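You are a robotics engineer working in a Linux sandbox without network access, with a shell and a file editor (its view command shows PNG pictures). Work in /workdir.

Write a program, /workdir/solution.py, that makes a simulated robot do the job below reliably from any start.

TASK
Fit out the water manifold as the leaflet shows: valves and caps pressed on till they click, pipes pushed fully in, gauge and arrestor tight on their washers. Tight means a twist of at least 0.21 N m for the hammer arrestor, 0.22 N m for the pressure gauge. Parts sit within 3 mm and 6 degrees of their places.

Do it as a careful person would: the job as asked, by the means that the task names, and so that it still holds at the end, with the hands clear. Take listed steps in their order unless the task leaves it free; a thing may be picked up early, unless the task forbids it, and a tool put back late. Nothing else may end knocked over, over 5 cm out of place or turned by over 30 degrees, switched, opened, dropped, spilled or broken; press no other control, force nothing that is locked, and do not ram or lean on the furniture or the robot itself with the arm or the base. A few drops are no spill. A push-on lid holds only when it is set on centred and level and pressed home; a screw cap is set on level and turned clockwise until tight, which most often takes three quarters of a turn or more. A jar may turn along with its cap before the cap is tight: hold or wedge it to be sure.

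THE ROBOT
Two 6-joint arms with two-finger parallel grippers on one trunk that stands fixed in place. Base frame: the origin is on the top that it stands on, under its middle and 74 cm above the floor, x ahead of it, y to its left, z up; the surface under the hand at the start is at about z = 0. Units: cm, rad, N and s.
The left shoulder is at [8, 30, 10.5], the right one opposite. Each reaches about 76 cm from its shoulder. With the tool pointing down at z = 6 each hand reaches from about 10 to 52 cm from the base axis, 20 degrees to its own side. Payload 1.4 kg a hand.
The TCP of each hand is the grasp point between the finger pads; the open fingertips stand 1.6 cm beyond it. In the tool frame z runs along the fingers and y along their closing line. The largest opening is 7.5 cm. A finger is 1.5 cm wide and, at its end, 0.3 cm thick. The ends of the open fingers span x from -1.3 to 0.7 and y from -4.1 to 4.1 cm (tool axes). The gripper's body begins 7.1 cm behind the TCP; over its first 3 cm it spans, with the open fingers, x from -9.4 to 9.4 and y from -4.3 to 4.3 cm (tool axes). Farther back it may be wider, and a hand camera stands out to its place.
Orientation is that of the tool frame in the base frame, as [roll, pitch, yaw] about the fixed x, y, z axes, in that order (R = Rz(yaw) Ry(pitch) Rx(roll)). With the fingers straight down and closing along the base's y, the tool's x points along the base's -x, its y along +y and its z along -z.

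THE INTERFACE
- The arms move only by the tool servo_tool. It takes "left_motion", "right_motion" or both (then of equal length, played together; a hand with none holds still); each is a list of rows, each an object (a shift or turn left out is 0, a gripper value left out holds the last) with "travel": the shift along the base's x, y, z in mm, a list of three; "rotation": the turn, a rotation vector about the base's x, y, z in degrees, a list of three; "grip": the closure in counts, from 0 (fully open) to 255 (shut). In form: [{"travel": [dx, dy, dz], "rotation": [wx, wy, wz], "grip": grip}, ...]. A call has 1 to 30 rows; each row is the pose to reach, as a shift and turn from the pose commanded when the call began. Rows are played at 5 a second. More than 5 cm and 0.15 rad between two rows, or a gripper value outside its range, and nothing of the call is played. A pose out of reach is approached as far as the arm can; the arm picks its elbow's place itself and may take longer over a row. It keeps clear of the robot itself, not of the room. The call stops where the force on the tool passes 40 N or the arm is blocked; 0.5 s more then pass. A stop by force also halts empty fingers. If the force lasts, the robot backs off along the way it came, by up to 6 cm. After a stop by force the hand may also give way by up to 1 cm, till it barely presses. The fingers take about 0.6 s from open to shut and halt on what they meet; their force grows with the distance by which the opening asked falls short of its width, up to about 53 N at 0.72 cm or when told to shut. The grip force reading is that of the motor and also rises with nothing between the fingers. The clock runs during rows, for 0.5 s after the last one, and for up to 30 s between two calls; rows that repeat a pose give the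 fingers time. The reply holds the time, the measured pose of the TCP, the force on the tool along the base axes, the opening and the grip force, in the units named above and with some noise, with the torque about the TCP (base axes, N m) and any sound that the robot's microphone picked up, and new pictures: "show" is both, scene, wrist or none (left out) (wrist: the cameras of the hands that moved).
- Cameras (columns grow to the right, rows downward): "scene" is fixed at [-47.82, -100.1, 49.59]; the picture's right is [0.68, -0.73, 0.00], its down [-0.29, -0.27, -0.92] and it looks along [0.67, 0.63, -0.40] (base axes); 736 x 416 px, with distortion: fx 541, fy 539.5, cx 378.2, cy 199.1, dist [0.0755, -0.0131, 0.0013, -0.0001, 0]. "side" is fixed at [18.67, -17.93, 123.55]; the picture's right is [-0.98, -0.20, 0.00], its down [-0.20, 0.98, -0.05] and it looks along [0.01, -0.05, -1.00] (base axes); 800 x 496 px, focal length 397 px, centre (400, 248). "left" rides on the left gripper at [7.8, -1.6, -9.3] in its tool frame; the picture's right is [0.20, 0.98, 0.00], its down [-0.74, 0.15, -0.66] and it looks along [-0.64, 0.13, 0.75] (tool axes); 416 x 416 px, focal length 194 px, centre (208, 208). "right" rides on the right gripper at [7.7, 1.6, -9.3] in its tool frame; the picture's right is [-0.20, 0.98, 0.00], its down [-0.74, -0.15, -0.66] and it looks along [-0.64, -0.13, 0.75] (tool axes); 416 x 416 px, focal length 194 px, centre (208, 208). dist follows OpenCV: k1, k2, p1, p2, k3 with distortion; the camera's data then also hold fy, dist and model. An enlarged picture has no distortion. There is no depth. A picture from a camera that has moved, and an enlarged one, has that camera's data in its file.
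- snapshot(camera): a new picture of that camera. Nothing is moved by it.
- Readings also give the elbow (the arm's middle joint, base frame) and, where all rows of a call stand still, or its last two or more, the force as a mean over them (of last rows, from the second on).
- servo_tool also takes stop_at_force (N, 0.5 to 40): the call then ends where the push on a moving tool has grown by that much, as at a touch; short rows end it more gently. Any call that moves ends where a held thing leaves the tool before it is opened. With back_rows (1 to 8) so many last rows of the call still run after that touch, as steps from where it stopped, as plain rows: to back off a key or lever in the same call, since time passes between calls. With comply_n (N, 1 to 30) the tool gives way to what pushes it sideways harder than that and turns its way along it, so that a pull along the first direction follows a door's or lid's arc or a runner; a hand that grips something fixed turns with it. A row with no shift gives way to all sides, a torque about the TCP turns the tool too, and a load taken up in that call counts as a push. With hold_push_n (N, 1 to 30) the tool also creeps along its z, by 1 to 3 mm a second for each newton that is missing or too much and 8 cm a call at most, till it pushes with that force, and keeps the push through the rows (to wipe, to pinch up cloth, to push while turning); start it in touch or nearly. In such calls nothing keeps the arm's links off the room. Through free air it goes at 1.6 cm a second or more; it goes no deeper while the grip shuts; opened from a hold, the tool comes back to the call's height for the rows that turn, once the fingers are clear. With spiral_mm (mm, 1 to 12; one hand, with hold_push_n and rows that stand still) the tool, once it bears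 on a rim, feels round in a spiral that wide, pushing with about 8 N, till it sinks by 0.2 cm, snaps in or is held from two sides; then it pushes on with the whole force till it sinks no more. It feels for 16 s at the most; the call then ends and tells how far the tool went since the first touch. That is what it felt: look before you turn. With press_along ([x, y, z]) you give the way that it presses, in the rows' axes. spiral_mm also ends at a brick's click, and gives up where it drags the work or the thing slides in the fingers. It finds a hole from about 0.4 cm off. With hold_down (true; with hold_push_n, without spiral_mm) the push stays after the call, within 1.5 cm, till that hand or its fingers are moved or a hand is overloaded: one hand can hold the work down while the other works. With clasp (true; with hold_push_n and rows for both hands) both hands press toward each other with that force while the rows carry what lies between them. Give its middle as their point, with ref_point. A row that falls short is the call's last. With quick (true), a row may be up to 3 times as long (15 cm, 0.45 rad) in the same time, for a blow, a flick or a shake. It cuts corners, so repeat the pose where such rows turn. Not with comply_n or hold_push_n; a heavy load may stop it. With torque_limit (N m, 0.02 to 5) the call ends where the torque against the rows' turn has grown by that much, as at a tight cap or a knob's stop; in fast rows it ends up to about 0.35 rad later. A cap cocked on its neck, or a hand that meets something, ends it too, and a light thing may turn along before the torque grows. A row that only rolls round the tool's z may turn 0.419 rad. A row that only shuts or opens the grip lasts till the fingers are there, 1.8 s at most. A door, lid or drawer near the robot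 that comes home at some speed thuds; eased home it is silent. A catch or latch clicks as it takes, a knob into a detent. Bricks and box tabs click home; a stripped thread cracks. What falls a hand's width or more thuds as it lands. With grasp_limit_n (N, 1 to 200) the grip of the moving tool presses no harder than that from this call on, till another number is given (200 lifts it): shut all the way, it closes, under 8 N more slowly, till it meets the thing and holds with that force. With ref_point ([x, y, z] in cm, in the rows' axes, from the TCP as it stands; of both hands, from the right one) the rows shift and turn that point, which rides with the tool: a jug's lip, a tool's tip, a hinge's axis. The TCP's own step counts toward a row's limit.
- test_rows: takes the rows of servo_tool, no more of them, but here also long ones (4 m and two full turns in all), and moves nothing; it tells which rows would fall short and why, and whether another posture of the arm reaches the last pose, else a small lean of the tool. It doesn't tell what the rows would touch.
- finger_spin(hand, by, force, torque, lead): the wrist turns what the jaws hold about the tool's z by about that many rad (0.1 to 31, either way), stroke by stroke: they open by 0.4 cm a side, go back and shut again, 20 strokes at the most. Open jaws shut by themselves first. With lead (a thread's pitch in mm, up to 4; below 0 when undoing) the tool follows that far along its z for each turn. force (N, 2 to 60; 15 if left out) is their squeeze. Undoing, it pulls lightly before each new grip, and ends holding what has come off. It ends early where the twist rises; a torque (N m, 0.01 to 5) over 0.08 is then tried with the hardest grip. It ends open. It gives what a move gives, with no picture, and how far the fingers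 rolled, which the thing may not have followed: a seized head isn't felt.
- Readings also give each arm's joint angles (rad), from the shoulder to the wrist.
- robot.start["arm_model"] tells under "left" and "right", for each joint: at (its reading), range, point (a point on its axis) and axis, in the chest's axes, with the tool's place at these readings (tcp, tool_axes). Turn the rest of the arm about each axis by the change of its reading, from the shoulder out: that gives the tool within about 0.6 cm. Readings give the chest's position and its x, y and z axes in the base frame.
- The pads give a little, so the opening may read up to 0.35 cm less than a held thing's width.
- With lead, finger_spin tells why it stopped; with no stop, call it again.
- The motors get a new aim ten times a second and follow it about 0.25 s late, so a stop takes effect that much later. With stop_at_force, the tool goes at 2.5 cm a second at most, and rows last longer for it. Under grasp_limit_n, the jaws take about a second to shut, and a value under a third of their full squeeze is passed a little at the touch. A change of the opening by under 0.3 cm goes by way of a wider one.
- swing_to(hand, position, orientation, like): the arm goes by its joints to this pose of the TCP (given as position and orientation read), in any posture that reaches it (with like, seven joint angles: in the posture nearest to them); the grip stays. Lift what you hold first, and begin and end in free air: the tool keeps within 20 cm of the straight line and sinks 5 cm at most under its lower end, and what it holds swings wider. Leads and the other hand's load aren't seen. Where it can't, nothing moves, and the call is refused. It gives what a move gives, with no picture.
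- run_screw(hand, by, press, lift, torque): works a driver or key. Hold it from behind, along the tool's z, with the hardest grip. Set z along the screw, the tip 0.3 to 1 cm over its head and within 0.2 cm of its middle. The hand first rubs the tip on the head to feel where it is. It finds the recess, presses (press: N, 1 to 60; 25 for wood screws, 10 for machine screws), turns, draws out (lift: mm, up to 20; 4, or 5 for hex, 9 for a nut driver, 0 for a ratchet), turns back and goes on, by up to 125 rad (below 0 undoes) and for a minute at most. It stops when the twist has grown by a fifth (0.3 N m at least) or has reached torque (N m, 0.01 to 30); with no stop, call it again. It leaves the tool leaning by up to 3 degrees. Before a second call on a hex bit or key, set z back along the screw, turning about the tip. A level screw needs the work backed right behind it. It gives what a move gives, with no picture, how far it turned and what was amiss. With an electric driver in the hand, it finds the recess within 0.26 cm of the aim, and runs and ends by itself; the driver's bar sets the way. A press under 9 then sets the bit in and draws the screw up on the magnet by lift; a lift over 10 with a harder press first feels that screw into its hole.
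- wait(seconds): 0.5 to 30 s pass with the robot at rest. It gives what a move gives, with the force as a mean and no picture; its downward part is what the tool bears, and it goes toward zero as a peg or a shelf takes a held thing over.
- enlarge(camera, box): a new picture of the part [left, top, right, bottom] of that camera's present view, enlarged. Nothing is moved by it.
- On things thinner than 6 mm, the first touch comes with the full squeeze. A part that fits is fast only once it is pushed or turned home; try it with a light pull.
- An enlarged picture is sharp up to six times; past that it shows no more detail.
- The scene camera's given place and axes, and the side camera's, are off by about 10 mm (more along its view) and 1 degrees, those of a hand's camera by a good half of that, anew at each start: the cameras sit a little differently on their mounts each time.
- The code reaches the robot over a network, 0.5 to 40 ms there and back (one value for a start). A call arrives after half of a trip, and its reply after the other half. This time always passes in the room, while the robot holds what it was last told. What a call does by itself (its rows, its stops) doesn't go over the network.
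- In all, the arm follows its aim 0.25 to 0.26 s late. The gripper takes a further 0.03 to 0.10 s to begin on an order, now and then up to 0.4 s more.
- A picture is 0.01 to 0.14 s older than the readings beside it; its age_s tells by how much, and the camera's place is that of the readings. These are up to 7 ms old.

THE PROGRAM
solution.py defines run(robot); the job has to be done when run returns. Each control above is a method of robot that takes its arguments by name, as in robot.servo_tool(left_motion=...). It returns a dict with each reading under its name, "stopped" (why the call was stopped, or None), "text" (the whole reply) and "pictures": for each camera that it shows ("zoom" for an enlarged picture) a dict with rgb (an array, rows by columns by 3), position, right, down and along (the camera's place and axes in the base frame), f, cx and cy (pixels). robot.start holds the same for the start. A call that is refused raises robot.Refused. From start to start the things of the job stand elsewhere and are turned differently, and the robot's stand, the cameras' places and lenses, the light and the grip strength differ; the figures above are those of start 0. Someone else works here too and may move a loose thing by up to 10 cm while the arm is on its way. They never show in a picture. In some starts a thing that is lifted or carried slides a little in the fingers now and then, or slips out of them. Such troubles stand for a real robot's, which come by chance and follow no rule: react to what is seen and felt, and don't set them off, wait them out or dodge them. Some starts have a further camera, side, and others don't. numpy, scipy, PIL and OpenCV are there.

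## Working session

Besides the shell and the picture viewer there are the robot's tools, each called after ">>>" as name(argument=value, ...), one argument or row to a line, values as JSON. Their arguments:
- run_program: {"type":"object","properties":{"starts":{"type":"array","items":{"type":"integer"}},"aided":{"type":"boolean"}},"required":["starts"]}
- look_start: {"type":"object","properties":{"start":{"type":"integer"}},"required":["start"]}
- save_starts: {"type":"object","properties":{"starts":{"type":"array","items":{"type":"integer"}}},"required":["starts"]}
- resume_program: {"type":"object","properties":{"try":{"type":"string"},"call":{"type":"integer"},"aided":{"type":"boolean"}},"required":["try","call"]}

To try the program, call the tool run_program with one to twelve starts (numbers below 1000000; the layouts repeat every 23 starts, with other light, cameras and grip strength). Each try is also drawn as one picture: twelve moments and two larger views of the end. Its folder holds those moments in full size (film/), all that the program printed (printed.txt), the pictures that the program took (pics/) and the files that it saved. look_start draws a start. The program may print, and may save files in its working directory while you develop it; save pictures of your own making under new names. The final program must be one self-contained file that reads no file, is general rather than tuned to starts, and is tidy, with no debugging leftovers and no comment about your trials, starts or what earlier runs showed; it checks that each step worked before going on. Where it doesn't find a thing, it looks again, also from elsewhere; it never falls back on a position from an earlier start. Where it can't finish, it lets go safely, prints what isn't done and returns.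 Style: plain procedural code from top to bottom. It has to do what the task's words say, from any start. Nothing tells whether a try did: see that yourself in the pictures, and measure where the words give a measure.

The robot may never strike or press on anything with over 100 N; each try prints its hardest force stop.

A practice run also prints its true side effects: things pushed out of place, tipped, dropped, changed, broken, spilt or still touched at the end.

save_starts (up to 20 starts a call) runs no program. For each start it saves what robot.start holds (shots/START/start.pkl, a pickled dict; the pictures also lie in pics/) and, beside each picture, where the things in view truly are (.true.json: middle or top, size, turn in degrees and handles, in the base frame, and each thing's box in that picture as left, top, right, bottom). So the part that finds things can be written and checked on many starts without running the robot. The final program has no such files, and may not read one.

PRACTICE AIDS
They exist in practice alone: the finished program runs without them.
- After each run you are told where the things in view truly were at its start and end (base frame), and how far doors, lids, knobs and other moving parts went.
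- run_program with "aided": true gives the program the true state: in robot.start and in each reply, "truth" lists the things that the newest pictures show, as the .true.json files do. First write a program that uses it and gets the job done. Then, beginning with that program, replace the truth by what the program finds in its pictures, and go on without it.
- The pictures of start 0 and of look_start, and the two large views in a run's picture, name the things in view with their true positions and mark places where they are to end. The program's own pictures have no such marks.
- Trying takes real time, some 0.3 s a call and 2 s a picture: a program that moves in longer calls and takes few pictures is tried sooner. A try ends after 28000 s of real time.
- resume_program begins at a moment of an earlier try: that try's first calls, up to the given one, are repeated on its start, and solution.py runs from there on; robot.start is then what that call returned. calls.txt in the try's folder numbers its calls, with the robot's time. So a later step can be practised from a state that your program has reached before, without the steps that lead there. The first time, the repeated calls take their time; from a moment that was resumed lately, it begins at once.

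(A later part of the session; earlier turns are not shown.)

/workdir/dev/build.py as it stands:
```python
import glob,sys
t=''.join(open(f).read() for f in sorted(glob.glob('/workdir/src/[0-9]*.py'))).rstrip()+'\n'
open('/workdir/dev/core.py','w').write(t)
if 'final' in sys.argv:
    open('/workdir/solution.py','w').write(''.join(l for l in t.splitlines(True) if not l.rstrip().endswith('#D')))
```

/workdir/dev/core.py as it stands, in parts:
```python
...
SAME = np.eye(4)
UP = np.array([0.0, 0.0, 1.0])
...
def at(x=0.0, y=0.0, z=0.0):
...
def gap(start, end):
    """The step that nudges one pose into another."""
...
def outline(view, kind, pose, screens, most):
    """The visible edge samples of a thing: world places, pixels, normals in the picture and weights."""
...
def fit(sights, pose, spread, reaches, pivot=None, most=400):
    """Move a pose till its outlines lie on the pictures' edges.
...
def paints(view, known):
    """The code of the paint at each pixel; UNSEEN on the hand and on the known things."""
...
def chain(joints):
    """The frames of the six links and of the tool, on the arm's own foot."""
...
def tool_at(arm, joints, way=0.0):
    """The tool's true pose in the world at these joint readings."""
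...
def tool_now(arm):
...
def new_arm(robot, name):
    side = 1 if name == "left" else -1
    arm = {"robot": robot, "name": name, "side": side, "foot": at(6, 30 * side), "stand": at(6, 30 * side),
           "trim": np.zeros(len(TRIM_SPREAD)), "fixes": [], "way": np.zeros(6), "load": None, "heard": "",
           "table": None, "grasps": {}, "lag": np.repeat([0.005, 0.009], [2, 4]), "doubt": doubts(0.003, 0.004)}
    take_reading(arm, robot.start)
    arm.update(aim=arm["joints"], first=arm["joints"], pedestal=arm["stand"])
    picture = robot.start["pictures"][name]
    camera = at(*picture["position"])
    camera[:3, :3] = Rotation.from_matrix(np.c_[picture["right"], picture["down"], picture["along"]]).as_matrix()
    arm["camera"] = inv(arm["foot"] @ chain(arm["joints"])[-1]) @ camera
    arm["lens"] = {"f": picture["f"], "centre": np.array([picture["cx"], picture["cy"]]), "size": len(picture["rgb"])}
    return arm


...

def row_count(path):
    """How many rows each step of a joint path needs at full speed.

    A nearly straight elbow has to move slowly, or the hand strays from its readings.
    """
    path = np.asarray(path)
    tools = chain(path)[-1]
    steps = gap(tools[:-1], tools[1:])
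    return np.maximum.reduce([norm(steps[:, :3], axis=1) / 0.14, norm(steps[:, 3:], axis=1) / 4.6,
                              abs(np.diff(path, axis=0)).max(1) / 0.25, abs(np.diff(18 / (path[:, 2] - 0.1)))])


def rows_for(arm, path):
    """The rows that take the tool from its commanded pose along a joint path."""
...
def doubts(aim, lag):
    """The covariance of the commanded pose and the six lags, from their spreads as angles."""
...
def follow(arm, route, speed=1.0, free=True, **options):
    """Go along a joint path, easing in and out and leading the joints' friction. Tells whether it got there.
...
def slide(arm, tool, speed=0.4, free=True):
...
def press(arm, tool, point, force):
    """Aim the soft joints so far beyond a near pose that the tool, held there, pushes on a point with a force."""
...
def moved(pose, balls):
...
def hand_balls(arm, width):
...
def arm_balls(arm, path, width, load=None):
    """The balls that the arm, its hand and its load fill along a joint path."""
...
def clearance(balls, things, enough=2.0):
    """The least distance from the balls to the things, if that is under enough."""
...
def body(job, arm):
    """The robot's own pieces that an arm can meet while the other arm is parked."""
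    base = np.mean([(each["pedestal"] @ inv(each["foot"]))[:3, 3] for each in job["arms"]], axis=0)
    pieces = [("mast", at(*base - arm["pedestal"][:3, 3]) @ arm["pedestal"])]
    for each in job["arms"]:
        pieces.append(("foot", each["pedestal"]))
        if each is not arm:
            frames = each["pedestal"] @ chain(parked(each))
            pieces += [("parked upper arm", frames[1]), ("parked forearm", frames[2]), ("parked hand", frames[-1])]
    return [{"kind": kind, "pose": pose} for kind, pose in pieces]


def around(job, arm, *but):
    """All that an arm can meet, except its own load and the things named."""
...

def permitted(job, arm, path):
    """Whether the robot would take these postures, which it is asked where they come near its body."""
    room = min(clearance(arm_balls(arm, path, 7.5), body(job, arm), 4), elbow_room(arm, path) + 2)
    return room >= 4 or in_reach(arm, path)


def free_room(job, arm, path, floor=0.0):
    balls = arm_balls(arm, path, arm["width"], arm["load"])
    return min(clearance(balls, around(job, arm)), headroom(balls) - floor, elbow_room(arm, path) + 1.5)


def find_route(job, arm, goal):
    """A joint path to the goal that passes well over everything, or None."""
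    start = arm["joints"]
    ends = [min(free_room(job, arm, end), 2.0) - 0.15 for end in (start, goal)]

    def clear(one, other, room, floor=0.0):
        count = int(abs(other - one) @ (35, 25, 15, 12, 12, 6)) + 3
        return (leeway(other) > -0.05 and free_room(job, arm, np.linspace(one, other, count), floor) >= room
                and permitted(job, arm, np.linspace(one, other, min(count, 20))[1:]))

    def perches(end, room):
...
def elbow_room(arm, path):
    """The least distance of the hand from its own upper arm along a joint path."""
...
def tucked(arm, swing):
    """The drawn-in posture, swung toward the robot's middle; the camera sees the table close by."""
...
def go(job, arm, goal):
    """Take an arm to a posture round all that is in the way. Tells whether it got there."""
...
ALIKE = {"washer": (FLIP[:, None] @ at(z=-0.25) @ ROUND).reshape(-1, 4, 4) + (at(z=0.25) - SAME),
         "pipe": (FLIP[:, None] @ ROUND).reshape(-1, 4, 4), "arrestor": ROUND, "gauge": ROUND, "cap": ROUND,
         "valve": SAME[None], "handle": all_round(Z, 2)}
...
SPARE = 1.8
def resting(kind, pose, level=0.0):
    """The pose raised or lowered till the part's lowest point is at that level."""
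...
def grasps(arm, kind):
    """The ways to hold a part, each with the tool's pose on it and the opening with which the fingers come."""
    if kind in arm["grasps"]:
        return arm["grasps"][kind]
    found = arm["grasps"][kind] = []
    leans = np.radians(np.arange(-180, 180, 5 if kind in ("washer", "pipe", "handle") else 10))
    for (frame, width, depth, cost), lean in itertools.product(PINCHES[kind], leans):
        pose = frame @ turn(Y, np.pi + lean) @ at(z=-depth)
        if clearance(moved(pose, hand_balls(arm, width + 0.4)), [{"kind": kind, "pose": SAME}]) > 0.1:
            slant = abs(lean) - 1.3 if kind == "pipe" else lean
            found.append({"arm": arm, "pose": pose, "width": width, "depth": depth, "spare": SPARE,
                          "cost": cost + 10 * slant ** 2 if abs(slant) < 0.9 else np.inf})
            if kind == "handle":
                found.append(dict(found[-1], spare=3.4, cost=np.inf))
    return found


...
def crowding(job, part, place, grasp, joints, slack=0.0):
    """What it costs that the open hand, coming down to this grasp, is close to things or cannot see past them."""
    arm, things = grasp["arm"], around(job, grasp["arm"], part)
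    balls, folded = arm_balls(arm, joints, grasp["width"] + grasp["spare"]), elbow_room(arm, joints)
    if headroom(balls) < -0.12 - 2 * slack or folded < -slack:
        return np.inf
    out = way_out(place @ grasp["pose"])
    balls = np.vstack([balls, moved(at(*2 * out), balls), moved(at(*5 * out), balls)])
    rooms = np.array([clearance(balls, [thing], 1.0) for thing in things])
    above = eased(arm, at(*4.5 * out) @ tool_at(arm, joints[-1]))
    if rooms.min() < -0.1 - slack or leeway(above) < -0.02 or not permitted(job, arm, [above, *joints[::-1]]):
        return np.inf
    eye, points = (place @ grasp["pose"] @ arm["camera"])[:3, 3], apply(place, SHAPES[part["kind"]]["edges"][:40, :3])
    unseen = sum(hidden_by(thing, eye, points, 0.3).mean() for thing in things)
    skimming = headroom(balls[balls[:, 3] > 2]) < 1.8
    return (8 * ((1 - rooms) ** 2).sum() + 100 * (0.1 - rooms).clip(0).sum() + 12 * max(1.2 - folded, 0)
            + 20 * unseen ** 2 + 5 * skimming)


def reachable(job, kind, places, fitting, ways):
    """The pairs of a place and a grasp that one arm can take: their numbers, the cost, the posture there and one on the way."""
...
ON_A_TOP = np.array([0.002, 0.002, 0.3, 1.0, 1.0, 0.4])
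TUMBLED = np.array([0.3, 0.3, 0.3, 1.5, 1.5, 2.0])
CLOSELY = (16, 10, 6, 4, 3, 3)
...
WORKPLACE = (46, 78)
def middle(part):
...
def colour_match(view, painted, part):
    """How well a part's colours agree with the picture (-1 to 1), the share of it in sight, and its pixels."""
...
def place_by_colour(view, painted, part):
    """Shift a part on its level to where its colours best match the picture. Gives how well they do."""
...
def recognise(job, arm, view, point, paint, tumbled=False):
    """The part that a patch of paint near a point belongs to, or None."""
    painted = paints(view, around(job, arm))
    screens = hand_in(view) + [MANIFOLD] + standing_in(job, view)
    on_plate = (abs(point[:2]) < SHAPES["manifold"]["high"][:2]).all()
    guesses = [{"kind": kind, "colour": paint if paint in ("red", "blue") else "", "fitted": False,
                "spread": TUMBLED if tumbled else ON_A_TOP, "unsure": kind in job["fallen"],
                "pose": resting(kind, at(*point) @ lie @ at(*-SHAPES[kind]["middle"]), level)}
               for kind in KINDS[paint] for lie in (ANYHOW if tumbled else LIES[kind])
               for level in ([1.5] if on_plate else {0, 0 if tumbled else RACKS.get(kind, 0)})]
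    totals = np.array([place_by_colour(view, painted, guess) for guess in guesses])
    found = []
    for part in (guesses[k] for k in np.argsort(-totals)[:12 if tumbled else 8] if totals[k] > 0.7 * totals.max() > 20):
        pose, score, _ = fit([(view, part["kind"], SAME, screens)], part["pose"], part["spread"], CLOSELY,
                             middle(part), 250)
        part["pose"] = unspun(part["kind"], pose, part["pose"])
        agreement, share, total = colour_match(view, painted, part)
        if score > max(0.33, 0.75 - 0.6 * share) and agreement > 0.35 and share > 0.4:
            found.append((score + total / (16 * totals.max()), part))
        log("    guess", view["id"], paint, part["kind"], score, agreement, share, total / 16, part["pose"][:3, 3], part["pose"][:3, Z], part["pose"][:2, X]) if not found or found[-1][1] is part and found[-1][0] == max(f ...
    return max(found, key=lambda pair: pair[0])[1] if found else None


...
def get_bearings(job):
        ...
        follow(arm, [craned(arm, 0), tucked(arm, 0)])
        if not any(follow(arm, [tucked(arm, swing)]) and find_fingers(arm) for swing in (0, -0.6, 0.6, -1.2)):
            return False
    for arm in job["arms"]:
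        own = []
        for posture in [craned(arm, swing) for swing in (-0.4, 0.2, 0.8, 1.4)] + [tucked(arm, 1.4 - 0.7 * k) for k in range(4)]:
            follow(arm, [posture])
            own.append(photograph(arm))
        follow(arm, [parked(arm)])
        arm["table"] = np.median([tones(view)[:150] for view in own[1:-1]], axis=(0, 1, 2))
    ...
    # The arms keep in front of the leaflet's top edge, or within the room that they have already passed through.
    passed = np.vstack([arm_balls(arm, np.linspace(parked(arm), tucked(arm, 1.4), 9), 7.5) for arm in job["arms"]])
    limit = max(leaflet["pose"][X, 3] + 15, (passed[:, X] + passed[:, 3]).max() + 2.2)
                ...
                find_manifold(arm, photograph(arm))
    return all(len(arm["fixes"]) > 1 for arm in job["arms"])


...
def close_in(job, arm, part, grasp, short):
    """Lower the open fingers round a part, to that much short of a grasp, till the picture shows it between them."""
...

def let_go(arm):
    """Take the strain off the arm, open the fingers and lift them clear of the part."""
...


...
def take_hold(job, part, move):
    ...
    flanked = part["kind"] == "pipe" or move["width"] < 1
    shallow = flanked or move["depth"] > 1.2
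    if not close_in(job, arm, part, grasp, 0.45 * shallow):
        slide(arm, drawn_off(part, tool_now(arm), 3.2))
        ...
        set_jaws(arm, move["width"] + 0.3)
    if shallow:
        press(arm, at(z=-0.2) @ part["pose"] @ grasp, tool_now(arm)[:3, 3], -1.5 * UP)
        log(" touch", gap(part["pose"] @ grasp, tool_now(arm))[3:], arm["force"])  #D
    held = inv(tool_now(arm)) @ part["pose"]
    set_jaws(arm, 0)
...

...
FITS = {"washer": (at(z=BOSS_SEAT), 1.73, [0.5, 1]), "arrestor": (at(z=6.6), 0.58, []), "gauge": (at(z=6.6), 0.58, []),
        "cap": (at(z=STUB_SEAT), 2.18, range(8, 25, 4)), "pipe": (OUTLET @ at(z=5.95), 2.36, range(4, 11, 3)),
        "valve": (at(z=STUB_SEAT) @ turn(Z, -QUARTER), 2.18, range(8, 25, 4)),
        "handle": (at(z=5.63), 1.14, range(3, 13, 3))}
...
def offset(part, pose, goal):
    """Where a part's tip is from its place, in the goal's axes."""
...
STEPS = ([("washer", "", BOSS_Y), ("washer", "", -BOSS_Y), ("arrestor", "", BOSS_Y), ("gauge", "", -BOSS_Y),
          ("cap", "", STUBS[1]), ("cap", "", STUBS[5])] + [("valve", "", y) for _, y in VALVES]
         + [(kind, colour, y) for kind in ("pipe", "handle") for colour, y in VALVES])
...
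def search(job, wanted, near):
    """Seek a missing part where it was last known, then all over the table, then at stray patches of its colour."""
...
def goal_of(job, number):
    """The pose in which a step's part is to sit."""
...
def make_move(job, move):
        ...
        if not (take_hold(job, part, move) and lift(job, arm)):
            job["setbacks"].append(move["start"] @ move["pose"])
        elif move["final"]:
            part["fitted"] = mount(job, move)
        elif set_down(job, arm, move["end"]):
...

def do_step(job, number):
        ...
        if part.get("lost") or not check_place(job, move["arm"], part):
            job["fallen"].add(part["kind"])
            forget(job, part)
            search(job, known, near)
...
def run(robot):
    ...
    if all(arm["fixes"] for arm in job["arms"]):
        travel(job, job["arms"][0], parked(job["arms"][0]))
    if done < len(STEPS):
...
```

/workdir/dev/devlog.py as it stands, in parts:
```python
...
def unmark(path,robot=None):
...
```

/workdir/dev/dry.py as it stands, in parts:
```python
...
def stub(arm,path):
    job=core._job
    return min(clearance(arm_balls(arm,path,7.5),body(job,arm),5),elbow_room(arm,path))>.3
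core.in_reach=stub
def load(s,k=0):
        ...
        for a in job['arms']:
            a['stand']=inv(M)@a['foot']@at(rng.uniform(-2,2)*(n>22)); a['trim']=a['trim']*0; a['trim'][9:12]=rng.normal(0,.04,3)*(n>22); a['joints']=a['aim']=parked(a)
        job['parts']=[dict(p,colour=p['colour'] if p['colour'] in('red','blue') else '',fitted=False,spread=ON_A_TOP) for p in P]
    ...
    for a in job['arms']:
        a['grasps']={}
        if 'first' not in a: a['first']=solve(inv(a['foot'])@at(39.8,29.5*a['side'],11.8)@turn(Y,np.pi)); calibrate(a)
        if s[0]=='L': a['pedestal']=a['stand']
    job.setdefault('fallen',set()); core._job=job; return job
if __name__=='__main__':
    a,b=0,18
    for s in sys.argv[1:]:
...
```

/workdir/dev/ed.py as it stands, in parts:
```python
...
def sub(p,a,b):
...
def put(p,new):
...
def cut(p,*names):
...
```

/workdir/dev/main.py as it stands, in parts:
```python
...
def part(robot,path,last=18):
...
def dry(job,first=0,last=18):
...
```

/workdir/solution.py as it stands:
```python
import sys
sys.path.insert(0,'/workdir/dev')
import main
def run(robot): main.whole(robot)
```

View /workdir/v/a.png

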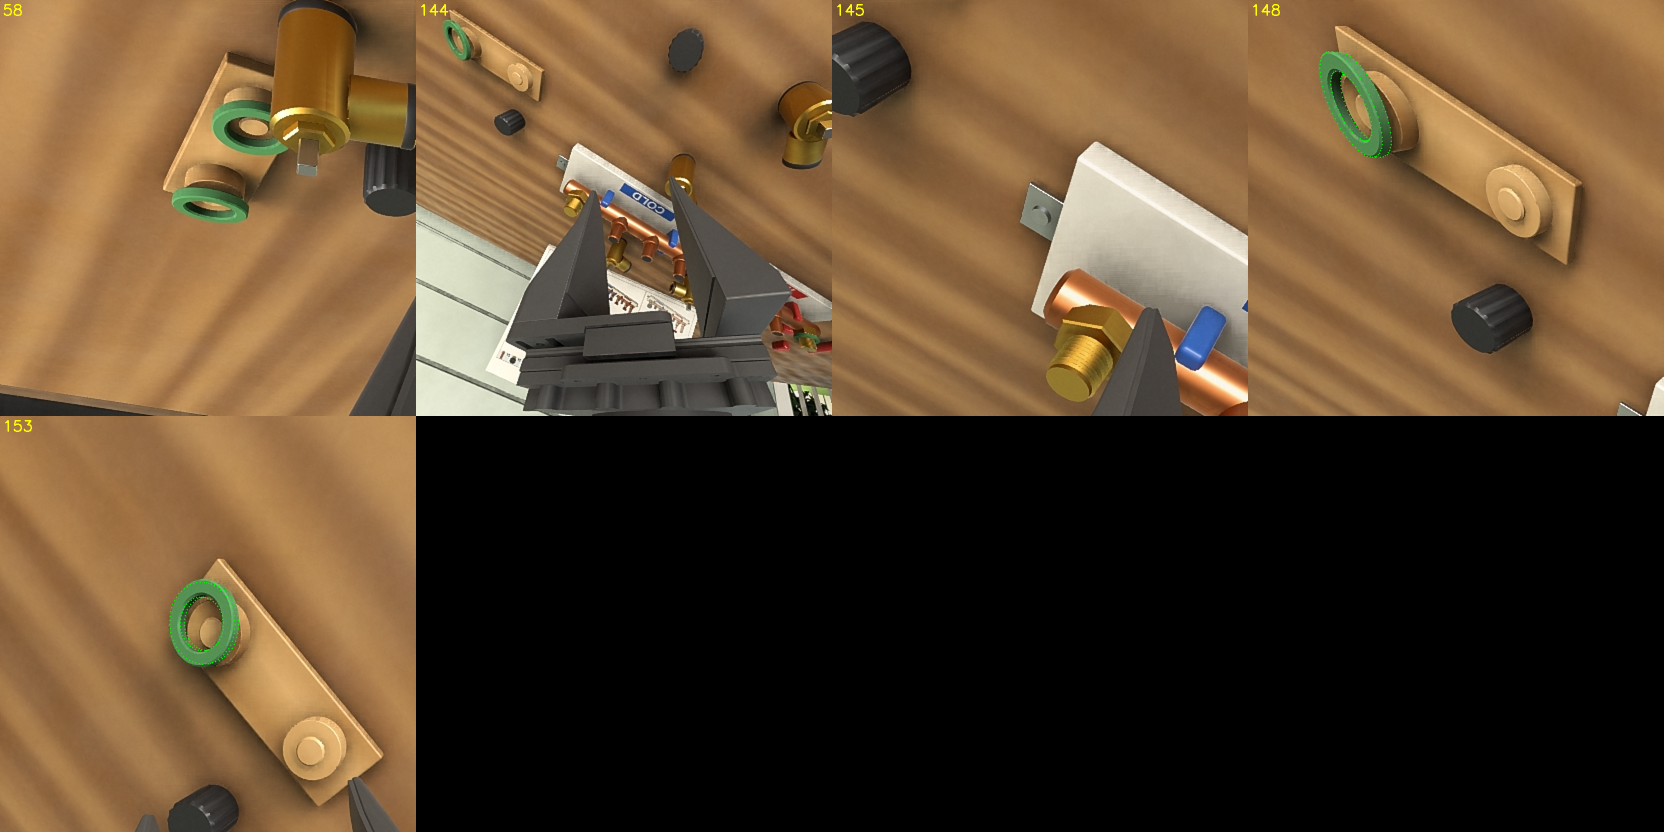

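```bash
cd /workdir && grep -E "guess (146|153|58) " runs/030_start55/log.txt | cut -c1-170; ls runs/030_start55/marks | grep -E "rec0(146|153|058)"; cat > /tmp/t3.py <<'E'
import sys; sys.path.insert(0,'/workdir/dev')
from dry import *
import pickle
devlog.S['echo']=1
for i in (146,153):
    (job,name,point,paint),_=devlog.unmark(glob.glob('/workdir/runs/030_start55/marks/*rec%04d.pkl'%i)[0])
    view=pickle.load(open('/workdir/runs/030_start55/views/%04d.pkl'%i,'rb')); arm=[a for a in job['arms'] if a['name']==name][0]
    painted=paints(view,around(job,arm)); print(point,view['eye'][:3,3])
    for level in (0,1.5):
        g={'kind':'washer','colour':'','pose':resting('washer',at(*point),level)}
        print(level,place_by_colour(view,painted,g),g['pose'][:3,3],colour_match(view,painted,g))
        for R in (CLOSELY,CLOSELY[2:]):
            pose,score,_=fit([(view,'washer',SAME,[])],g['pose'],ON_A_TOP,R,middle(g),250); print('   ',pose[:3,3],score,colour_match(view,painted,dict(g,pose=pose)))
E
python /tmp/t3.py
```

```text
 408  308.3     guess 146 green washer 0.294 0.635 1.0 105.481 [ -8.01 -41.61  -0.02] [-0.  0.  1.] [1. 0.]
 418  315.2     guess 153 green washer 0.352 0.986 1.0 154.388 [ -8.2  -40.7    0.01] [-0. -0.  1.] [ 1. -0.]
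0136_rec0058.pkl
0408_rec0146.pkl
0418_rec0153.pklTraceback (most recent call last):
  File "/tmp/t3.py", line 6, in <module>
    (job,name,point,paint),_=devlog.unmark(glob.glob('/workdir/runs/030_start55/marks/*rec%04d.pkl'%i)[0])
    ^^^^^^^^^^^^^^^^^^^^^^^^
ValueError: too many values to unpack (expected 2)
```

```bash
cd /workdir && sed -i 's/(job,name,point,paint),_=/(job,name,point,paint)=/' /tmp/t3.py; python /tmp/t3.py
```

```text
[ -8.99 -40.27   1.5 ] [-21.89 -18.79  21.91]
0 78.0999984741211 [ -7.97 -41.91  -0.07] (np.float64(0.7294626447411687), np.float64(0.9996242014280345), np.float32(1941.1001))
    [ -8.01 -41.61  -0.02] 0.2944234372706474 (np.float64(0.6346516007532956), np.float64(0.9996233521657251), np.float32(1685.0))
    [ -8.01 -41.6   -0.02] 0.29675046292814156 (np.float64(0.6305243445692884), np.float64(0.999625468164794), np.float32(1683.5))
1.5 48.199981689453125 [ -8.78 -40.66   1.43] (np.float64(0.28167710504188676), np.float64(0.9996698580389568), np.float32(853.19995))
    [ -8.82 -40.46   1.1 ] 0.2522181572744888 (np.float64(0.488355013542188), np.float64(0.9996663329996663), np.float32(1463.6))
    [ -8.77 -40.73   1.24] 0.2448999695343114 (np.float64(0.41324017005052394), np.float64(0.9996673320026613), np.float32(1242.2))
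[ -8.88 -40.04   1.5 ] [-16.6  -32.86  21.88]
0 152.79998779296875 [ -8.19 -40.73  -0.07] (np.float64(0.9895951614688765), np.float64(0.9995951417004049), np.float32(2444.3))
    [ -8.2  -40.7    0.01] 0.351588383437883 (np.float64(0.9845446504343051), np.float64(0.9996006389776357), np.float32(2465.2998))
    [ -8.21 -40.7    0.03] 0.34879942734813046 (np.float64(0.9848085735022927), np.float64(0.9996012759170654), np.float32(2469.9))
1.5 105.00001525878906 [ -8.75 -40.17   1.43] (np.float64(0.8072377451649912), np.float64(0.9996503496503496), np.float32(2308.7))
    [ -8.66 -40.33   1.29] 0.39582771546232315 (np.float64(0.7890192071173152), np.float64(0.9996446339729922), np.float32(2220.3))
    [ -8.67 -40.33   1.29] 0.39391799184192855 (np.float64(0.7882562277580071), np.float64(0.999644128113879), np.float32(2215.0))
```

```bash
cd /workdir && cat > /tmp/t3.py <<'E'
import sys; sys.path.insert(0,'/workdir/dev')
from dry import *
import pickle
out=[]
for i in (58,146,153):
    view=pickle.load(open('/workdir/runs/030_start55/views/%04d.pkl'%i,'rb')); print({k:v for k,v in view['raw'].items() if k in('f','fy','cx','cy','dist')})
    im=cv2.resize(view['rgb'],None,fx=3,fy=3,interpolation=cv2.INTER_CUBIC)
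    for y in (-33.4,-40.02):
        s=outline(view,'washer',at(-9.05,y,1.5),[],900)[1]
        for p in s: cv2.circle(im,tuple(((p+.5)*3).astype(int).tolist()),1,(255,0,0),-1)
    c=((s.mean(0))*3).astype(int).clip(250,998); out.append(im[c[1]-250:c[1]+250,c[0]-250:c[0]+250])
cv2.imwrite('/workdir/v/a.png',np.hstack(out)[...,::-1])
E
python /tmp/t3.py
```

```text
{'f': 1120.3, 'cx': 693.3, 'cy': 375.6}
{'f': 504.1, 'cx': 540.8, 'cy': 540.8}
{'f': 510.5, 'cx': 229.1, 'cy': 445.0}
```

View /workdir/v/a.png

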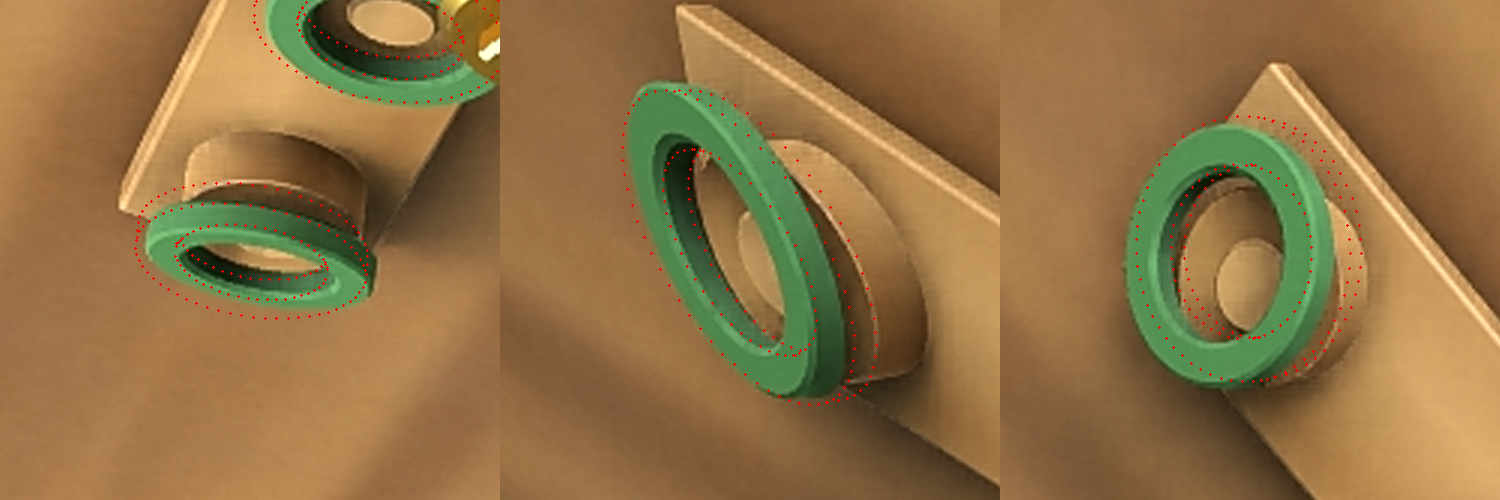

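```bash
cd /workdir && cat > /tmp/e1.py <<'E'
import sys; sys.path.insert(0,'/workdir/dev')
from ed import *
cut(40,'in_reach')
sub(40,'def row_count(path):','''def objection(arm, path):
    """Ask the robot why it would not take these postures, if at all; it keeps a margin of its own from its body."""
    hub = np.r_[path[0][0], tucked(arm, 0)[1:5], path[0][5]]
    way_in = [*np.linspace(arm["aim"], hub, 6)[1:], *np.linspace(hub, path[0], 5)[1:-1]]
    try:
        text = arm["robot"].test_rows(**rows_for(arm, [*way_in, *path]))["text"]
    except arm["robot"].Refused:
        return "refused"
    short = re.search(r"fall short: row (\\d+, )*(\\d+)", text)
    return text if short and int(short[2]) > len(way_in) else ""


def row_count(path):''')
sub(40,'"table": None, "grasps": {}, "lag": np.repeat([0.005, 0.009], [2, 4]), "doubt": doubts(0.003, 0.004)}','''"table": None, "grasps": {}, "objections": {}, "lag": np.repeat([0.005, 0.009], [2, 4]),
           "doubt": doubts(0.003, 0.004)}''')
sub(40,'pedestal=arm["stand"])','pedestal=arm["stand"], berth=tucked(arm, -1.2))')
put(60,'''def permitted(job, arm, path):
    """Whether the robot would take these postures with its other arm parked. It is asked where they come near its body."""
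    if min(clearance(arm_balls(arm, path, 7.5), body(job, arm), 4), elbow_room(arm, path) + 2) >= 4:
        return True
    alone = all(other is arm or parked(other) for other in job["arms"])
    question, answers = tuple(np.round(np.ravel(path) / 0.02)), arm["objections"]
    if question not in answers:
        answers[question] = objection(arm, path)
    if "other arm" in answers[question] and not alone:
        del answers[question]
    return not answers.get(question)


def parked(arm):
    return abs(arm["joints"] - arm["berth"]).max() < 0.2


def travel(job, arm, goal):
    """Take an arm to a posture, once the other arm is parked. Tells whether it got there."""
    return (all(other is arm or parked(other) or go(job, other, other["berth"]) for other in job["arms"])
            and go(job, arm, goal))''')
sub(60,'chain(parked(each))','chain(each["berth"])')
sub(75,'follow(arm, [parked(arm)])','follow(arm, [arm["berth"]])')
sub(75,'np.linspace(parked(arm),','np.linspace(arm["berth"],')
sub(90,'parked(job["arms"][0]))','job["arms"][0]["berth"])')
sub(65,'''    balls = np.vstack([balls, moved(at(*2 * out), balls), moved(at(*5 * out), balls)])
''','''    shut = moved(place @ grasp["pose"], hand_balls(arm, grasp["width"] - 0.2))
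    balls = np.vstack([shut, balls, moved(at(*2 * out), balls), moved(at(*5 * out), balls)])
''')
sub(65,'"""What it costs that the open hand, coming down to this grasp, is close to things or cannot see past them."""','"""What it costs that the hand, coming down to this grasp and shutting, is close to things or cannot see past them."""')
sub(65,'''            found.append({"arm": arm, "pose": pose, "width": width, "depth": depth, "spare": SPARE,
                          "cost": cost + 10 * slant ** 2 if abs(slant) < 0.9 else np.inf})''','''            fits = abs(slant) < (1.1 if kind == "washer" else 0.9)
            found.append({"arm": arm, "pose": pose, "width": width, "depth": depth, "spare": SPARE,
                          "cost": cost + 10 * slant ** 2 if fits else np.inf})''')
sub(68,'''"spread": TUMBLED if tumbled else ON_A_TOP, "unsure": kind in job["fallen"],''','''"spread": TUMBLED if tumbled else ON_A_PEG if kind == "washer" else ON_A_TOP,
                "unsure": kind in job["fallen"],''')
sub(68,'TUMBLED = np','ON_A_PEG = np.array([0.05, 0.05, 0.3, 1.0, 1.0, 0.4])\nTUMBLED = np')
sub(68,'totals[k] > 0.7 * totals.max() > 20','totals[k] > 0.55 * totals.max() > 16')
sub(90,'''            job["setbacks"].append(move["start"] @ move["pose"])
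        elif''','''            job["setbacks"].append(move["start"] @ move["pose"])
            part["spread"] = np.minimum(part["spread"] + TUMBLED / 12, TUMBLED)
        elif''')
sub('/workdir/dev/dry.py',"    return min(clearance(arm_balls(arm,path,7.5),body(job,arm),5),elbow_room(arm,path))>.3\ncore.in_reach=stub","    return '' if min(clearance(arm_balls(arm,path,7.5),body(job,arm),5),elbow_room(arm,path))>.3 else 'no'\ncore.objection=stub")
sub('/workdir/dev/dry.py',"a['aim']=parked(a)","a['aim']=a['berth']")
sub('/workdir/dev/dry.py',"        a['grasps']={}\n","        a['grasps']={}; a['objections']={}; a.setdefault('berth',tucked(a,-1.2))\n")
E
python /tmp/e1.py && python dev/build.py; cat > /tmp/t2.py <<'E'
import sys; sys.path.insert(0,'/workdir/dev')
from trace import *
import pickle
def fits(job,n,top=4):
    kind=STEPS[n][0]; goal=goal_of(job,n); part=dict(kind=kind,pose=goal)
    for arm in job['arms']:
        G=grasps(arm,kind); pl=goal@ALIKE[kind][:24]; H=reachable(job,kind,pl,np.full(len(pl),True),G); R=[]
        for h in H:
            g=G[int(h[1])]; c=h[2]+g['cost']
            if c>30: continue
            q=h[3:].reshape(2,6); cr=crowding(job,part,pl[int(h[0])],g,q)
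            if cr<99:
                b=np.vstack([arm_balls(arm,q,w) for w in(g['width']+g['spare'],g['width'])])
                R.append((round(c+cr,1),round(cr,1),arm['name'],round((g['pose']@at(z=g['depth']))[2,3],1),round(np.degrees(np.arctan2(g['pose'][2,0],-g['pose'][2,2]))),'elb %.1f'%elbow_room(arm,q),sorted((round(float(clearance(b,[t],3)),2),t['kind']) for t in around(job,arm))[:3],str(q[0])))
        for r in sorted(R)[:top]: print('  ',*r)
if __name__=='__main__':
  F=sorted(glob.glob('/workdir/runs/030_start46/marks/*_job.pkl')); k=[i for i,f in enumerate(F) if '3373_' in f][0]
  job=load('030_start46',k); print([a['trim'][6:12] for a in job['arms']])
  for b in (None,(-1.5,0.05,1.26),(-1.7,0.35,1.1),(-2.2,0.35,1.1)):
    if b: job['arms'][0]['berth']=np.r_[b,1.48,0,0]
    for a in job['arms']: a['objections']={}
    print(b); fits(job,11,3)
E
timeout 500 python /tmp/t2.py
```

```text
[array([-0.  ,  0.01, -0.01, -0.01, -0.  , -0.05]), array([ 0.  , -0.  , -0.  , -0.  , -0.02,  0.04])]
None
   33.9 15.7 left 0.0 -120 elb 2.0 [(0.47, 'valve'), (0.74, 'valve'), (1.26, 'parked upper arm')] [-1.21  0.87  0.89  0.78  0.77  1.88]
   36.2 16.4 left 1.0 -125 elb 2.0 [(0.73, 'valve'), (1.24, 'parked upper arm'), (1.34, 'foot')] [-1.2   0.93  0.8   0.87  0.86  1.92]
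   37.2 19.2 left -0.8 -115 elb 2.0 [(0.21, 'valve'), (0.38, 'valve'), (1.1, 'parked upper arm')] [-1.22  0.83  0.97  0.7   0.68  1.84]
(-1.5, 0.05, 1.26)
   25.5 16.8 left 2.2 85 elb 2.0 [(0.11, 'valve'), (0.42, 'foot'), (0.42, 'parked upper arm')] [-1.28  0.72  1.2   0.41  0.15 -1.41]
   26.5 10.8 left 0.0 -115 elb 2.0 [(0.86, 'valve'), (0.93, 'valve'), (1.4, 'foot')] [-1.24  0.81  1.01  0.68  0.68  1.83]
   26.5 15.9 left 2.2 100 elb 2.0 [(0.18, 'valve'), (0.44, 'foot'), (0.9, 'cap')] [-1.21  0.86  0.97  0.57  0.46 -1.34]
(-1.7, 0.35, 1.1)
   22.9 14.1 left 2.2 85 elb 2.0 [(0.11, 'valve'), (0.42, 'foot'), (1.89, 'pipe')] [-1.28  0.72  1.2   0.41  0.15 -1.41]
   24.7 10.3 left 0.0 -110 elb 2.0 [(0.64, 'foot'), (0.99, 'valve'), (1.35, 'valve')] [-1.27  0.77  1.09  0.6   0.57  1.78]
   26.5 10.8 left 0.0 -115 elb 2.0 [(0.86, 'valve'), (0.93, 'valve'), (1.4, 'foot')] [-1.24  0.81  1.01  0.68  0.68  1.83]
(-2.2, 0.35, 1.1)
   22.9 14.1 left 2.2 85 elb 2.0 [(0.11, 'valve'), (0.42, 'foot'), (1.37, 'parked upper arm')] [-1.28  0.72  1.2   0.41  0.15 -1.41]
   24.7 10.3 left 0.0 -110 elb 2.0 [(0.64, 'foot'), (0.99, 'valve'), (1.35, 'valve')] [-1.27  0.77  1.09  0.6   0.57  1.78]
   26.5 10.8 left 0.0 -115 elb 2.0 [(0.86, 'valve'), (0.93, 'valve'), (1.4, 'foot')] [-1.24  0.81  1.01  0.68  0.68  1.83]
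```

```bash
cd /workdir && cat > /tmp/t4.py <<'E'
import sys; sys.path.insert(0,'/workdir/dev')
from dry import *
R=[]
for d in sorted(glob.glob('/workdir/runs/0[23]*_start*')):
    last={}
    for f in sorted(glob.glob(d+'/marks/*hold*.pkl')):
        part,others=devlog.unmark(f)
        if part['kind']!='pipe': continue
        for v in others:
            if v['kind']=='valve' and v.get('fitted'):
                off=offset(part,part['held'],v['pose']@FITS['pipe'][0])
                if norm(off[:2])<.6 and off[2]<2:
                    y=round((inv(others[0]['pose'])@v['pose'])[1,3]); B=hand_balls({'side':-1},1.46)
                    c=np.array([clearance(b[None],[v],3) for b in B]) if clearance(B,[v],3)<1.2 else np.full(len(B),3.)
                    last[y,round(part['held'][2,2],1)]=(round(c.min(),2),d[-11:],y,round(off[2],2),B[c.argmin()],f[-8:-4])
    R+=last.values()
print(len(R))
for r in sorted(R,key=lambda r:r[0])[:28]: print(*r)
E
timeout 500 python /tmp/t4.py
```

```text
31
-0.36 025_start28 4 0.58 [-5.59 -1.71 -4.    0.98] 0275
-0.3 025_start39 -4 -0.07 [-5.59 -1.71 -4.    0.98] 0348
-0.3 030_start46 4 1.26 [-5.59 -1.71 -4.    0.98] 0263
-0.08 025_start23 4 0.39 [-2.27 -1.06 -0.6   0.33] 0294
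0.02 030_start49 4 0.19 [-2.75  1.12 -1.3   0.39] 0518
0.19 025_start23 4 1.98 [-6.65 -1.94 -5.    1.21] 0300
0.27 025_start26 4 0.04 [-3.58 -1.29 -2.1   0.56] 0257
0.61 030_start64 -4 -0.06 [-2.27  1.06 -0.6   0.33] 0345
0.94 025_start43 4 -0.19 [-2.27  1.06 -0.6   0.33] 0284
3.0 025_start23 15 0.02 [-0.85  0.88  1.45  0.15] 0264
3.0 025_start26 15 -0.07 [-0.85  0.88  1.45  0.15] 0242
3.0 025_start26 -4 -0.01 [-0.85  0.88  1.45  0.15] 0274
3.0 025_start26 -9 0.01 [-0.85  0.88  1.45  0.15] 0301
3.0 025_start28 15 -0.03 [-0.85  0.88  1.45  0.15] 0238
3.0 025_start39 15 -0.05 [-0.85  0.88  1.45  0.15] 0324
3.0 025_start39 4 -0.1 [-0.85  0.88  1.45  0.15] 0336
3.0 025_start39 -9 1.15 [-0.85  0.88  1.45  0.15] 0378
3.0 025_start39 -9 -0.13 [-0.85  0.88  1.45  0.15] 0394
3.0 025_start43 15 -0.12 [-0.85  0.88  1.45  0.15] 0241
3.0 025_start43 -4 -0.14 [-0.85  0.88  1.45  0.15] 0296
3.0 025_start43 -9 -0.08 [-0.85  0.88  1.45  0.15] 0308
3.0 025_start44 15 -0.06 [-0.85  0.88  1.45  0.15] 0373
3.0 025_start44 4 -0.09 [-0.85  0.88  1.45  0.15] 0388
3.0 025_start44 -4 -0.06 [-0.85  0.88  1.45  0.15] 0403
3.0 025_start44 -9 -0.03 [-0.85  0.88  1.45  0.15] 0418
3.0 030_start46 15 -0.1 [-0.85  0.88  1.45  0.15] 0222
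3.0 030_start46 15 -0.1 [-0.85  0.88  1.45  0.15] 0224
3.0 030_start49 15 -0.1 [-0.85  0.88  1.45  0.15] 0405
```

```bash
cd /workdir && cat > /tmp/e1.py <<'E'
import sys; sys.path.insert(0,'/workdir/dev')
from ed import *
sub(75,'''    return all(len(arm["fixes"]) > 1 for arm in job["arms"])
''','''    # Where there is room over the table, the nearer arm parks leaning away, so that the other can work at its foot.
    leaning = np.array([1.7 * first["side"], 0.35, 1.1, 1.48, 0.0, 0.0])
    if (abs(tool_at(first, leaning)[:2, 3]) < np.multiply(WORKPLACE, 0.75)).all() and free_room(job, first, leaning) >= 2:
        first["berth"] = leaning
    return all(len(arm["fixes"]) > 1 for arm in job["arms"])
''')
sub(90,'''            job["fallen"].add(part["kind"])
''','''            job["fallen"] |= {part["kind"]} if "held" in part else set()
''')
sub(78,'''    shallow = flanked or move["depth"] > 1.2
    if not close_in(job, arm, part, grasp, 0.45 * shallow):''','''    short = 0.9 if part["kind"] == "pipe" else 0.45 * (flanked or move["depth"] > 1.2)
    if not close_in(job, arm, part, grasp, short):''')
sub(78,'''    if shallow:
        press(arm, at(z=-0.2) @ part["pose"] @ grasp, tool_now(arm)[:3, 3], -1.5 * UP)
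        log(" touch", gap(part["pose"] @ grasp, tool_now(arm))[3:], arm["force"])  #D
''','''    if short:
        touch_down(arm, part["pose"] @ grasp, short)
''')
sub(78,'def let_go(arm):','''def touch_down(arm, tool, short):
    """Feel the last of the way down to a grasp. A finger that lands on something tries a little to either side."""
    for aside in (0.0, 0.25, -0.25):
        if aside:
            slide(arm, at(z=short + 0.3) @ tool @ at(y=aside), 0.3, False)
        press(arm, at(z=-0.2) @ tool @ at(y=aside), tool_now(arm)[:3, 3], -1.5 * UP)
        log(" touch", gap(tool, tool_now(arm))[3:], arm["force"])  #D
        if tool_now(arm)[Z, 3] < tool[Z, 3] + 0.5:
            break


def let_go(arm):''')
sub('/workdir/dev/dry.py',"        if s[0]=='L': a['pedestal']=a['stand']\n","""        if s[0]=='L': a['pedestal']=a['stand']
    first=job['arms'][0]; leaning = np.array([1.7 * first["side"], 0.35, 1.1, 1.48, 0.0, 0.0])
    if (abs(tool_at(first, leaning)[:2, 3]) < np.multiply(WORKPLACE, 0.75)).all(): first['berth']=leaning
""")
E
python /tmp/e1.py && python dev/build.py; cat dev/dryall; (nohup dev/dryall > /tmp/dryall.txt 2>&1 &) ; W=230 dev/lg 64 2470 2770 'follow|fix|calibrate|guess|check_hold' | head -36;  W=200 dev/lg 64 888 960 'follow|fix|calibrate|guess|plan' | head -24
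```

```text
#!/bin/bash
# dryall FROM TO [range]
cd /workdir; python dev/dry.py $3 $(for i in $(seq $1 2 $2); do echo L$i; done) > v/d1.txt 2>&1 & python dev/dry.py $3 $(for i in $(seq $(($1+1)) 2 $2); do echo L$i; done) > v/d2.txt 2>&1; wait
sort -V v/d1.txt v/d2.txt | sed -E 's/ [0-9]+:[rl][0-9][rl]?(\([0-9]+s\))?\b//g; s/\([0-9]+s\)//g'
2472 1538.3 IN PLACE handle 418 0.496 0.496 0.847 [-0.06 -0.31 0.13 -0. 0.02 0.01]
2472 1538.3 STEP 17 handle blue -9.3
2473 1538.3 plan handle 490 64 [37.7] right 4.0 [8.24 26.38] [1.31 -0.35 2.53 0.98 0.07 -0.9 -0.3 0.15 1.65 1.39 0.06 -0.3]
2494 1538.3 plan handle 13286 111 [8.41 8.28 14.29 20.33] right 4.0 [0.21 0.24 0.04 1.72] [1.44 -0.2 2.48 1.01 0.18 -0.76 -1.04 0.4 1.81 1.02 0.27 -1.03]
2494 1538.3 MOVE handle right 4.0 8.284 False [-15.63 10.56 1.18] [-0. -0. 1.] [1.44 -0.2 2.48 1.01 0.18 -0.76]
2506 1538.3 travel right [1.44 -0.25 2.39 1.16 0.18 -0.76] [0.72 19.83 8.61]
2512 1552.8 check_place handle 421 0.529 [-0.01 -0. -0.03 0.05 -0.04 -0.19] [-15.58 10.52 0.08]
2514 1552.8 check_place handle 422 0.546 [-0. -0. -0.03 -0. 0. 0.] [-15.58 10.52 0.09]
2514 1552.8 STEP 17 handle blue -9.3
2592 1552.8 plan handle 13286 259 [18.38 10.97 17. 23.04] left 4.0 [2.13 0.99 0.06 1.72] [-1.48 0.52 1.68 0.31 -0.31 -0.44 -1.42 -0.13 2.49 0.2 -0.36 -0.52]
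2592 1552.8 MOVE handle left 4.0 10.969 False [-15.58 10.52 0.99] [-0. -0. 1.] [-1.48 0.52 1.68 0.31 -0.31 -0.44]
2605 1552.8 travel right [-1.2 -0.3 1.87 1.48 0. 0.] [8.7 20.97 0.]
2612 1568.6 travel left [-1.48 0.48 1.61 0.42 -0.31 -0.44] None
2612 1568.6 ERROR travel
2613 1568.6 check_place handle 423 NO
2619 1568.6 travel left [-1.25 0.57 1.08 1.29 0.09 -1.56] [4.71 13.82 0.]
2624 1576.9 found blue handle [-15.66 10.55 0.34] 427
2624 1576.9 STEP 17 handle blue -9.3
2625 1576.9 travel left [-1.35 0.46 1.41 0.87 0.4 1.47] None
2625 1576.9 ERROR travel
2631 1576.9 travel left [-1.32 0.63 1.1 1.02 0.38 0.9] [0. 18.77 6.48]
2633 1584.7 check_place handle 428 0.5 [0.02 0.02 0.29 0.25 0.09 -0.22] [-15.41 10.64 0.12]
2634 1584.7 HOLE handle 429 [0.16 0.07 -0.02 0.09]
2642 1584.7 travel left [-1.34 0.57 1.22 0.89 0.26 0.63] [0. 1.94 0.]
2644 1587.2 check_place handle 430 0.466 [0.01 0.03 -0.08 -0.29 -0.1 -0.04] [-15.7 10.54 0.08]
2645 1587.2 HOLE handle 431 [0.31 -0.02 -0.06 0.18]
2646 1587.2 plan handle 488 63 [44.25] right 4.0 [14.78 26.39] [1.32 -0.35 2.54 0.98 0.07 -0.9 -0.3 0.15 1.65 1.39 0.06 -0.3]
2722 1587.2 plan handle 13282 303 [32.49 11.76 17.74 23.77] left 1.6 [3.65 0.27 0.04 1.72] [-1.36 0.91 0.9 1.18 0.36 1.11 -1.24 0.08 2.17 0.56 0.15 0.3]
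2722 1587.2 MOVE handle left 1.6 11.756 False [-15.7 10.54 0.98] [-0. 0. 1.] [-1.36 0.91 0.9 1.18 0.36 1.11]
2731 1587.2 travel left [-1.36 0.92 0.75 1.32 0.36 1.11] [7.23 4.36 11.27]
2740 1599.9 check_place handle 438 0.511 [0.02 0.02 -0.12 0.23 0.03 0.03] [-15.46 10.57 0.1]
2744 1607.7 check_place handle 439 0.578 [0. 0. 0.02 0.03 -0.07 0.06] [-15.43 10.5 0.17]
2744 1607.7 close_in [0.21 -0.01 -0.07] [2.2 -7.6 1.]
2745 1609.2 shut 1.55
2752 1613.7 travel left [-1.24 0.04 2.09 0.7 0.16 0.3] [11.86 8.93 2.18]
2757 1626.6 DOWN [-15. 30. 0.] [0. -0. 0. 0.03 0.11 0.07]
 888 913.1 IN PLACE valve 255 0.529 0.529 0.296 [0.13 -0.08 0.13 0.01 -0.01 -0.]
 888 913.1 STEP 9 valve -9.3
 888 913.1 MOVE valve right 2.8 10.006 False [35.39 -20.87 3.39] [-0. 0. 1.] [-0.35 0.94 0.85 0.61 -0.04 -0.08]
 888 913.1 travel right [-0.35 0.98 0.58 0.83 -0.04 -0.08] [0. 7.24 20.98]
 895 924.3 check_place valve 259 0.273 [-0.02 0.01 1.53 0.22 -0.17 -0.09] [34.45 -20.74 -0.09]
 899 937.0 check_place valve 260 0.601 [0. 0. 0.8 -0.01 -0.16 0.11] [34.43 -20.9 0.02]
 899 937.0 close_in [0.13 0.1 -0.] [7.1 -3.1 1.6]
 900 938.5 shut 2.69
 902 944.4 check_hold valve 261 0.416 0.467 [0.14 0.54 0.04 0.01 -0.02 -0.08] [2.7 -0.02 3.69] 2.69
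 902 944.4 travel right [-0.2 0.48 1.45 1.34 -0.66 -1.82] [18.32 13.2 2.2]
 904 956.6 >> servo_tool heard: thud | stopped in row 19 (right hand): the held thing left the tool; the commanded pose is now the measured one
 904 956.6 ERROR travel
 905 958.5 ASIDE
 908 963.3 travel right [0.41 0.35 1.41 1.3 0.32 -0.96] [0. 6.73 0.]
 914 966.5 travel right [0.38 0.4 1.32 1.47 0.26 -1.79] [0. 6.13 0.]
 921 970.9 found valve [14.86 -2.32 1.1] 272
 921 970.9 STEP 9 valve -9.3
 921 970.9 MOVE valve right 0.8 19.586 False [16.91 0.63 1.5] [-1. -0.07 -0.02] [0.39 0.92 1.08 1.41 0.48 -0.83]
 921 970.9 travel right [0.39 0.86 1.04 1.49 0.49 -0.82] [0. 6.68 0.]
 925 979.0 check_place valve 274 0.325 [-1. -3.06 -0.45 0.04 0.18 -0.2] [14.9 -2.14 1.28]
 928 983.5 check_place valve 275 0.411 [0.27 1.45 0.11 0.03 -0.09 0.04] [14.93 -2.23 1.32]
 928 983.5 close_in [-0.1 0.2 0.16] [-1.8 -0.7 1.1]
 930 986.5 touch [-0.28 -0.02 -0.4] [-6. -2.6 2.4]
 931 987.9 shut 0.61
```

```bash
cd /workdir && for d in runs/030* runs/025*; do echo $d $(stat -c %y $d/core_used.py | cut -c12-19) $(stat -c %y $d/log.txt | cut -c12-19) $(tail -1 $d/log.txt | cut -c1-40) $(grep -c test_rows $d/calls.txt); done; pgrep -af dry; (timeout 280 python dev/dry.py 10:18 L0 L3 L1 & timeout 280 python dev/dry.py 10:18 L5 L6 L21; wait)
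```

```text
runs/030_start46 12:00:17 12:55:49 4497 1405.6 END 269.659 3631
runs/030_start49 12:00:20 13:15:21 7439 2155.3 follow 5 miss [-1. 5. -1. 6390
runs/030_start55 12:00:20 12:11:14 582 397.5 END 87.733 258
runs/030_start64 12:00:20 12:44:15 2811 1683.3 END 233.365 1791
runs/025_start23 10:05:16 10:41:15 1583 1170.5 END 126.285 604
runs/025_start26 10:05:18 10:45:59 1996 1372.9 END 146.37 1026
runs/025_start28 10:05:17 10:41:57 1612 1190.9 END 125.091 718
runs/025_start32 10:05:17 10:21:47 855 463.1 END 163.015 388
runs/025_start37 10:06:30 10:28:49 1027 700.7 END 147.731 245
runs/025_start38 10:06:34 10:37:16 1369 1043.9 END 131.366 486
runs/025_start39 10:05:50 10:48:52 1290 1499.8 END 118.441 195
runs/025_start41 10:05:50 10:35:53 1422 999.6 END 115.415 576
runs/025_start42 10:05:48 10:28:40 819 404.4 END 318.112 411
runs/025_start43 10:06:32 10:45:45 1438 1376.3 END 98.147 508
runs/025_start44 10:06:32 10:41:56 1298 1243.4 END 107.808 316
runs/025_start45 10:05:51 10:30:30 1033 890.5 END 107.834 365
12395 /bin/bash dev/dryall
L0 10:r4 11:l23(35s) 12:r5 13:r4 14:r4 15:l10r 16:r4 17:r6
L5 10:r4(21s) 11:l23(28s) 12:r5 13:r4 14:r4 15:r12 16:r6 17:r10
L6 10:r4 11:l23(55s) 12:r5 13:r4 14:r4 15:r6 16:r4 17:r12
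```

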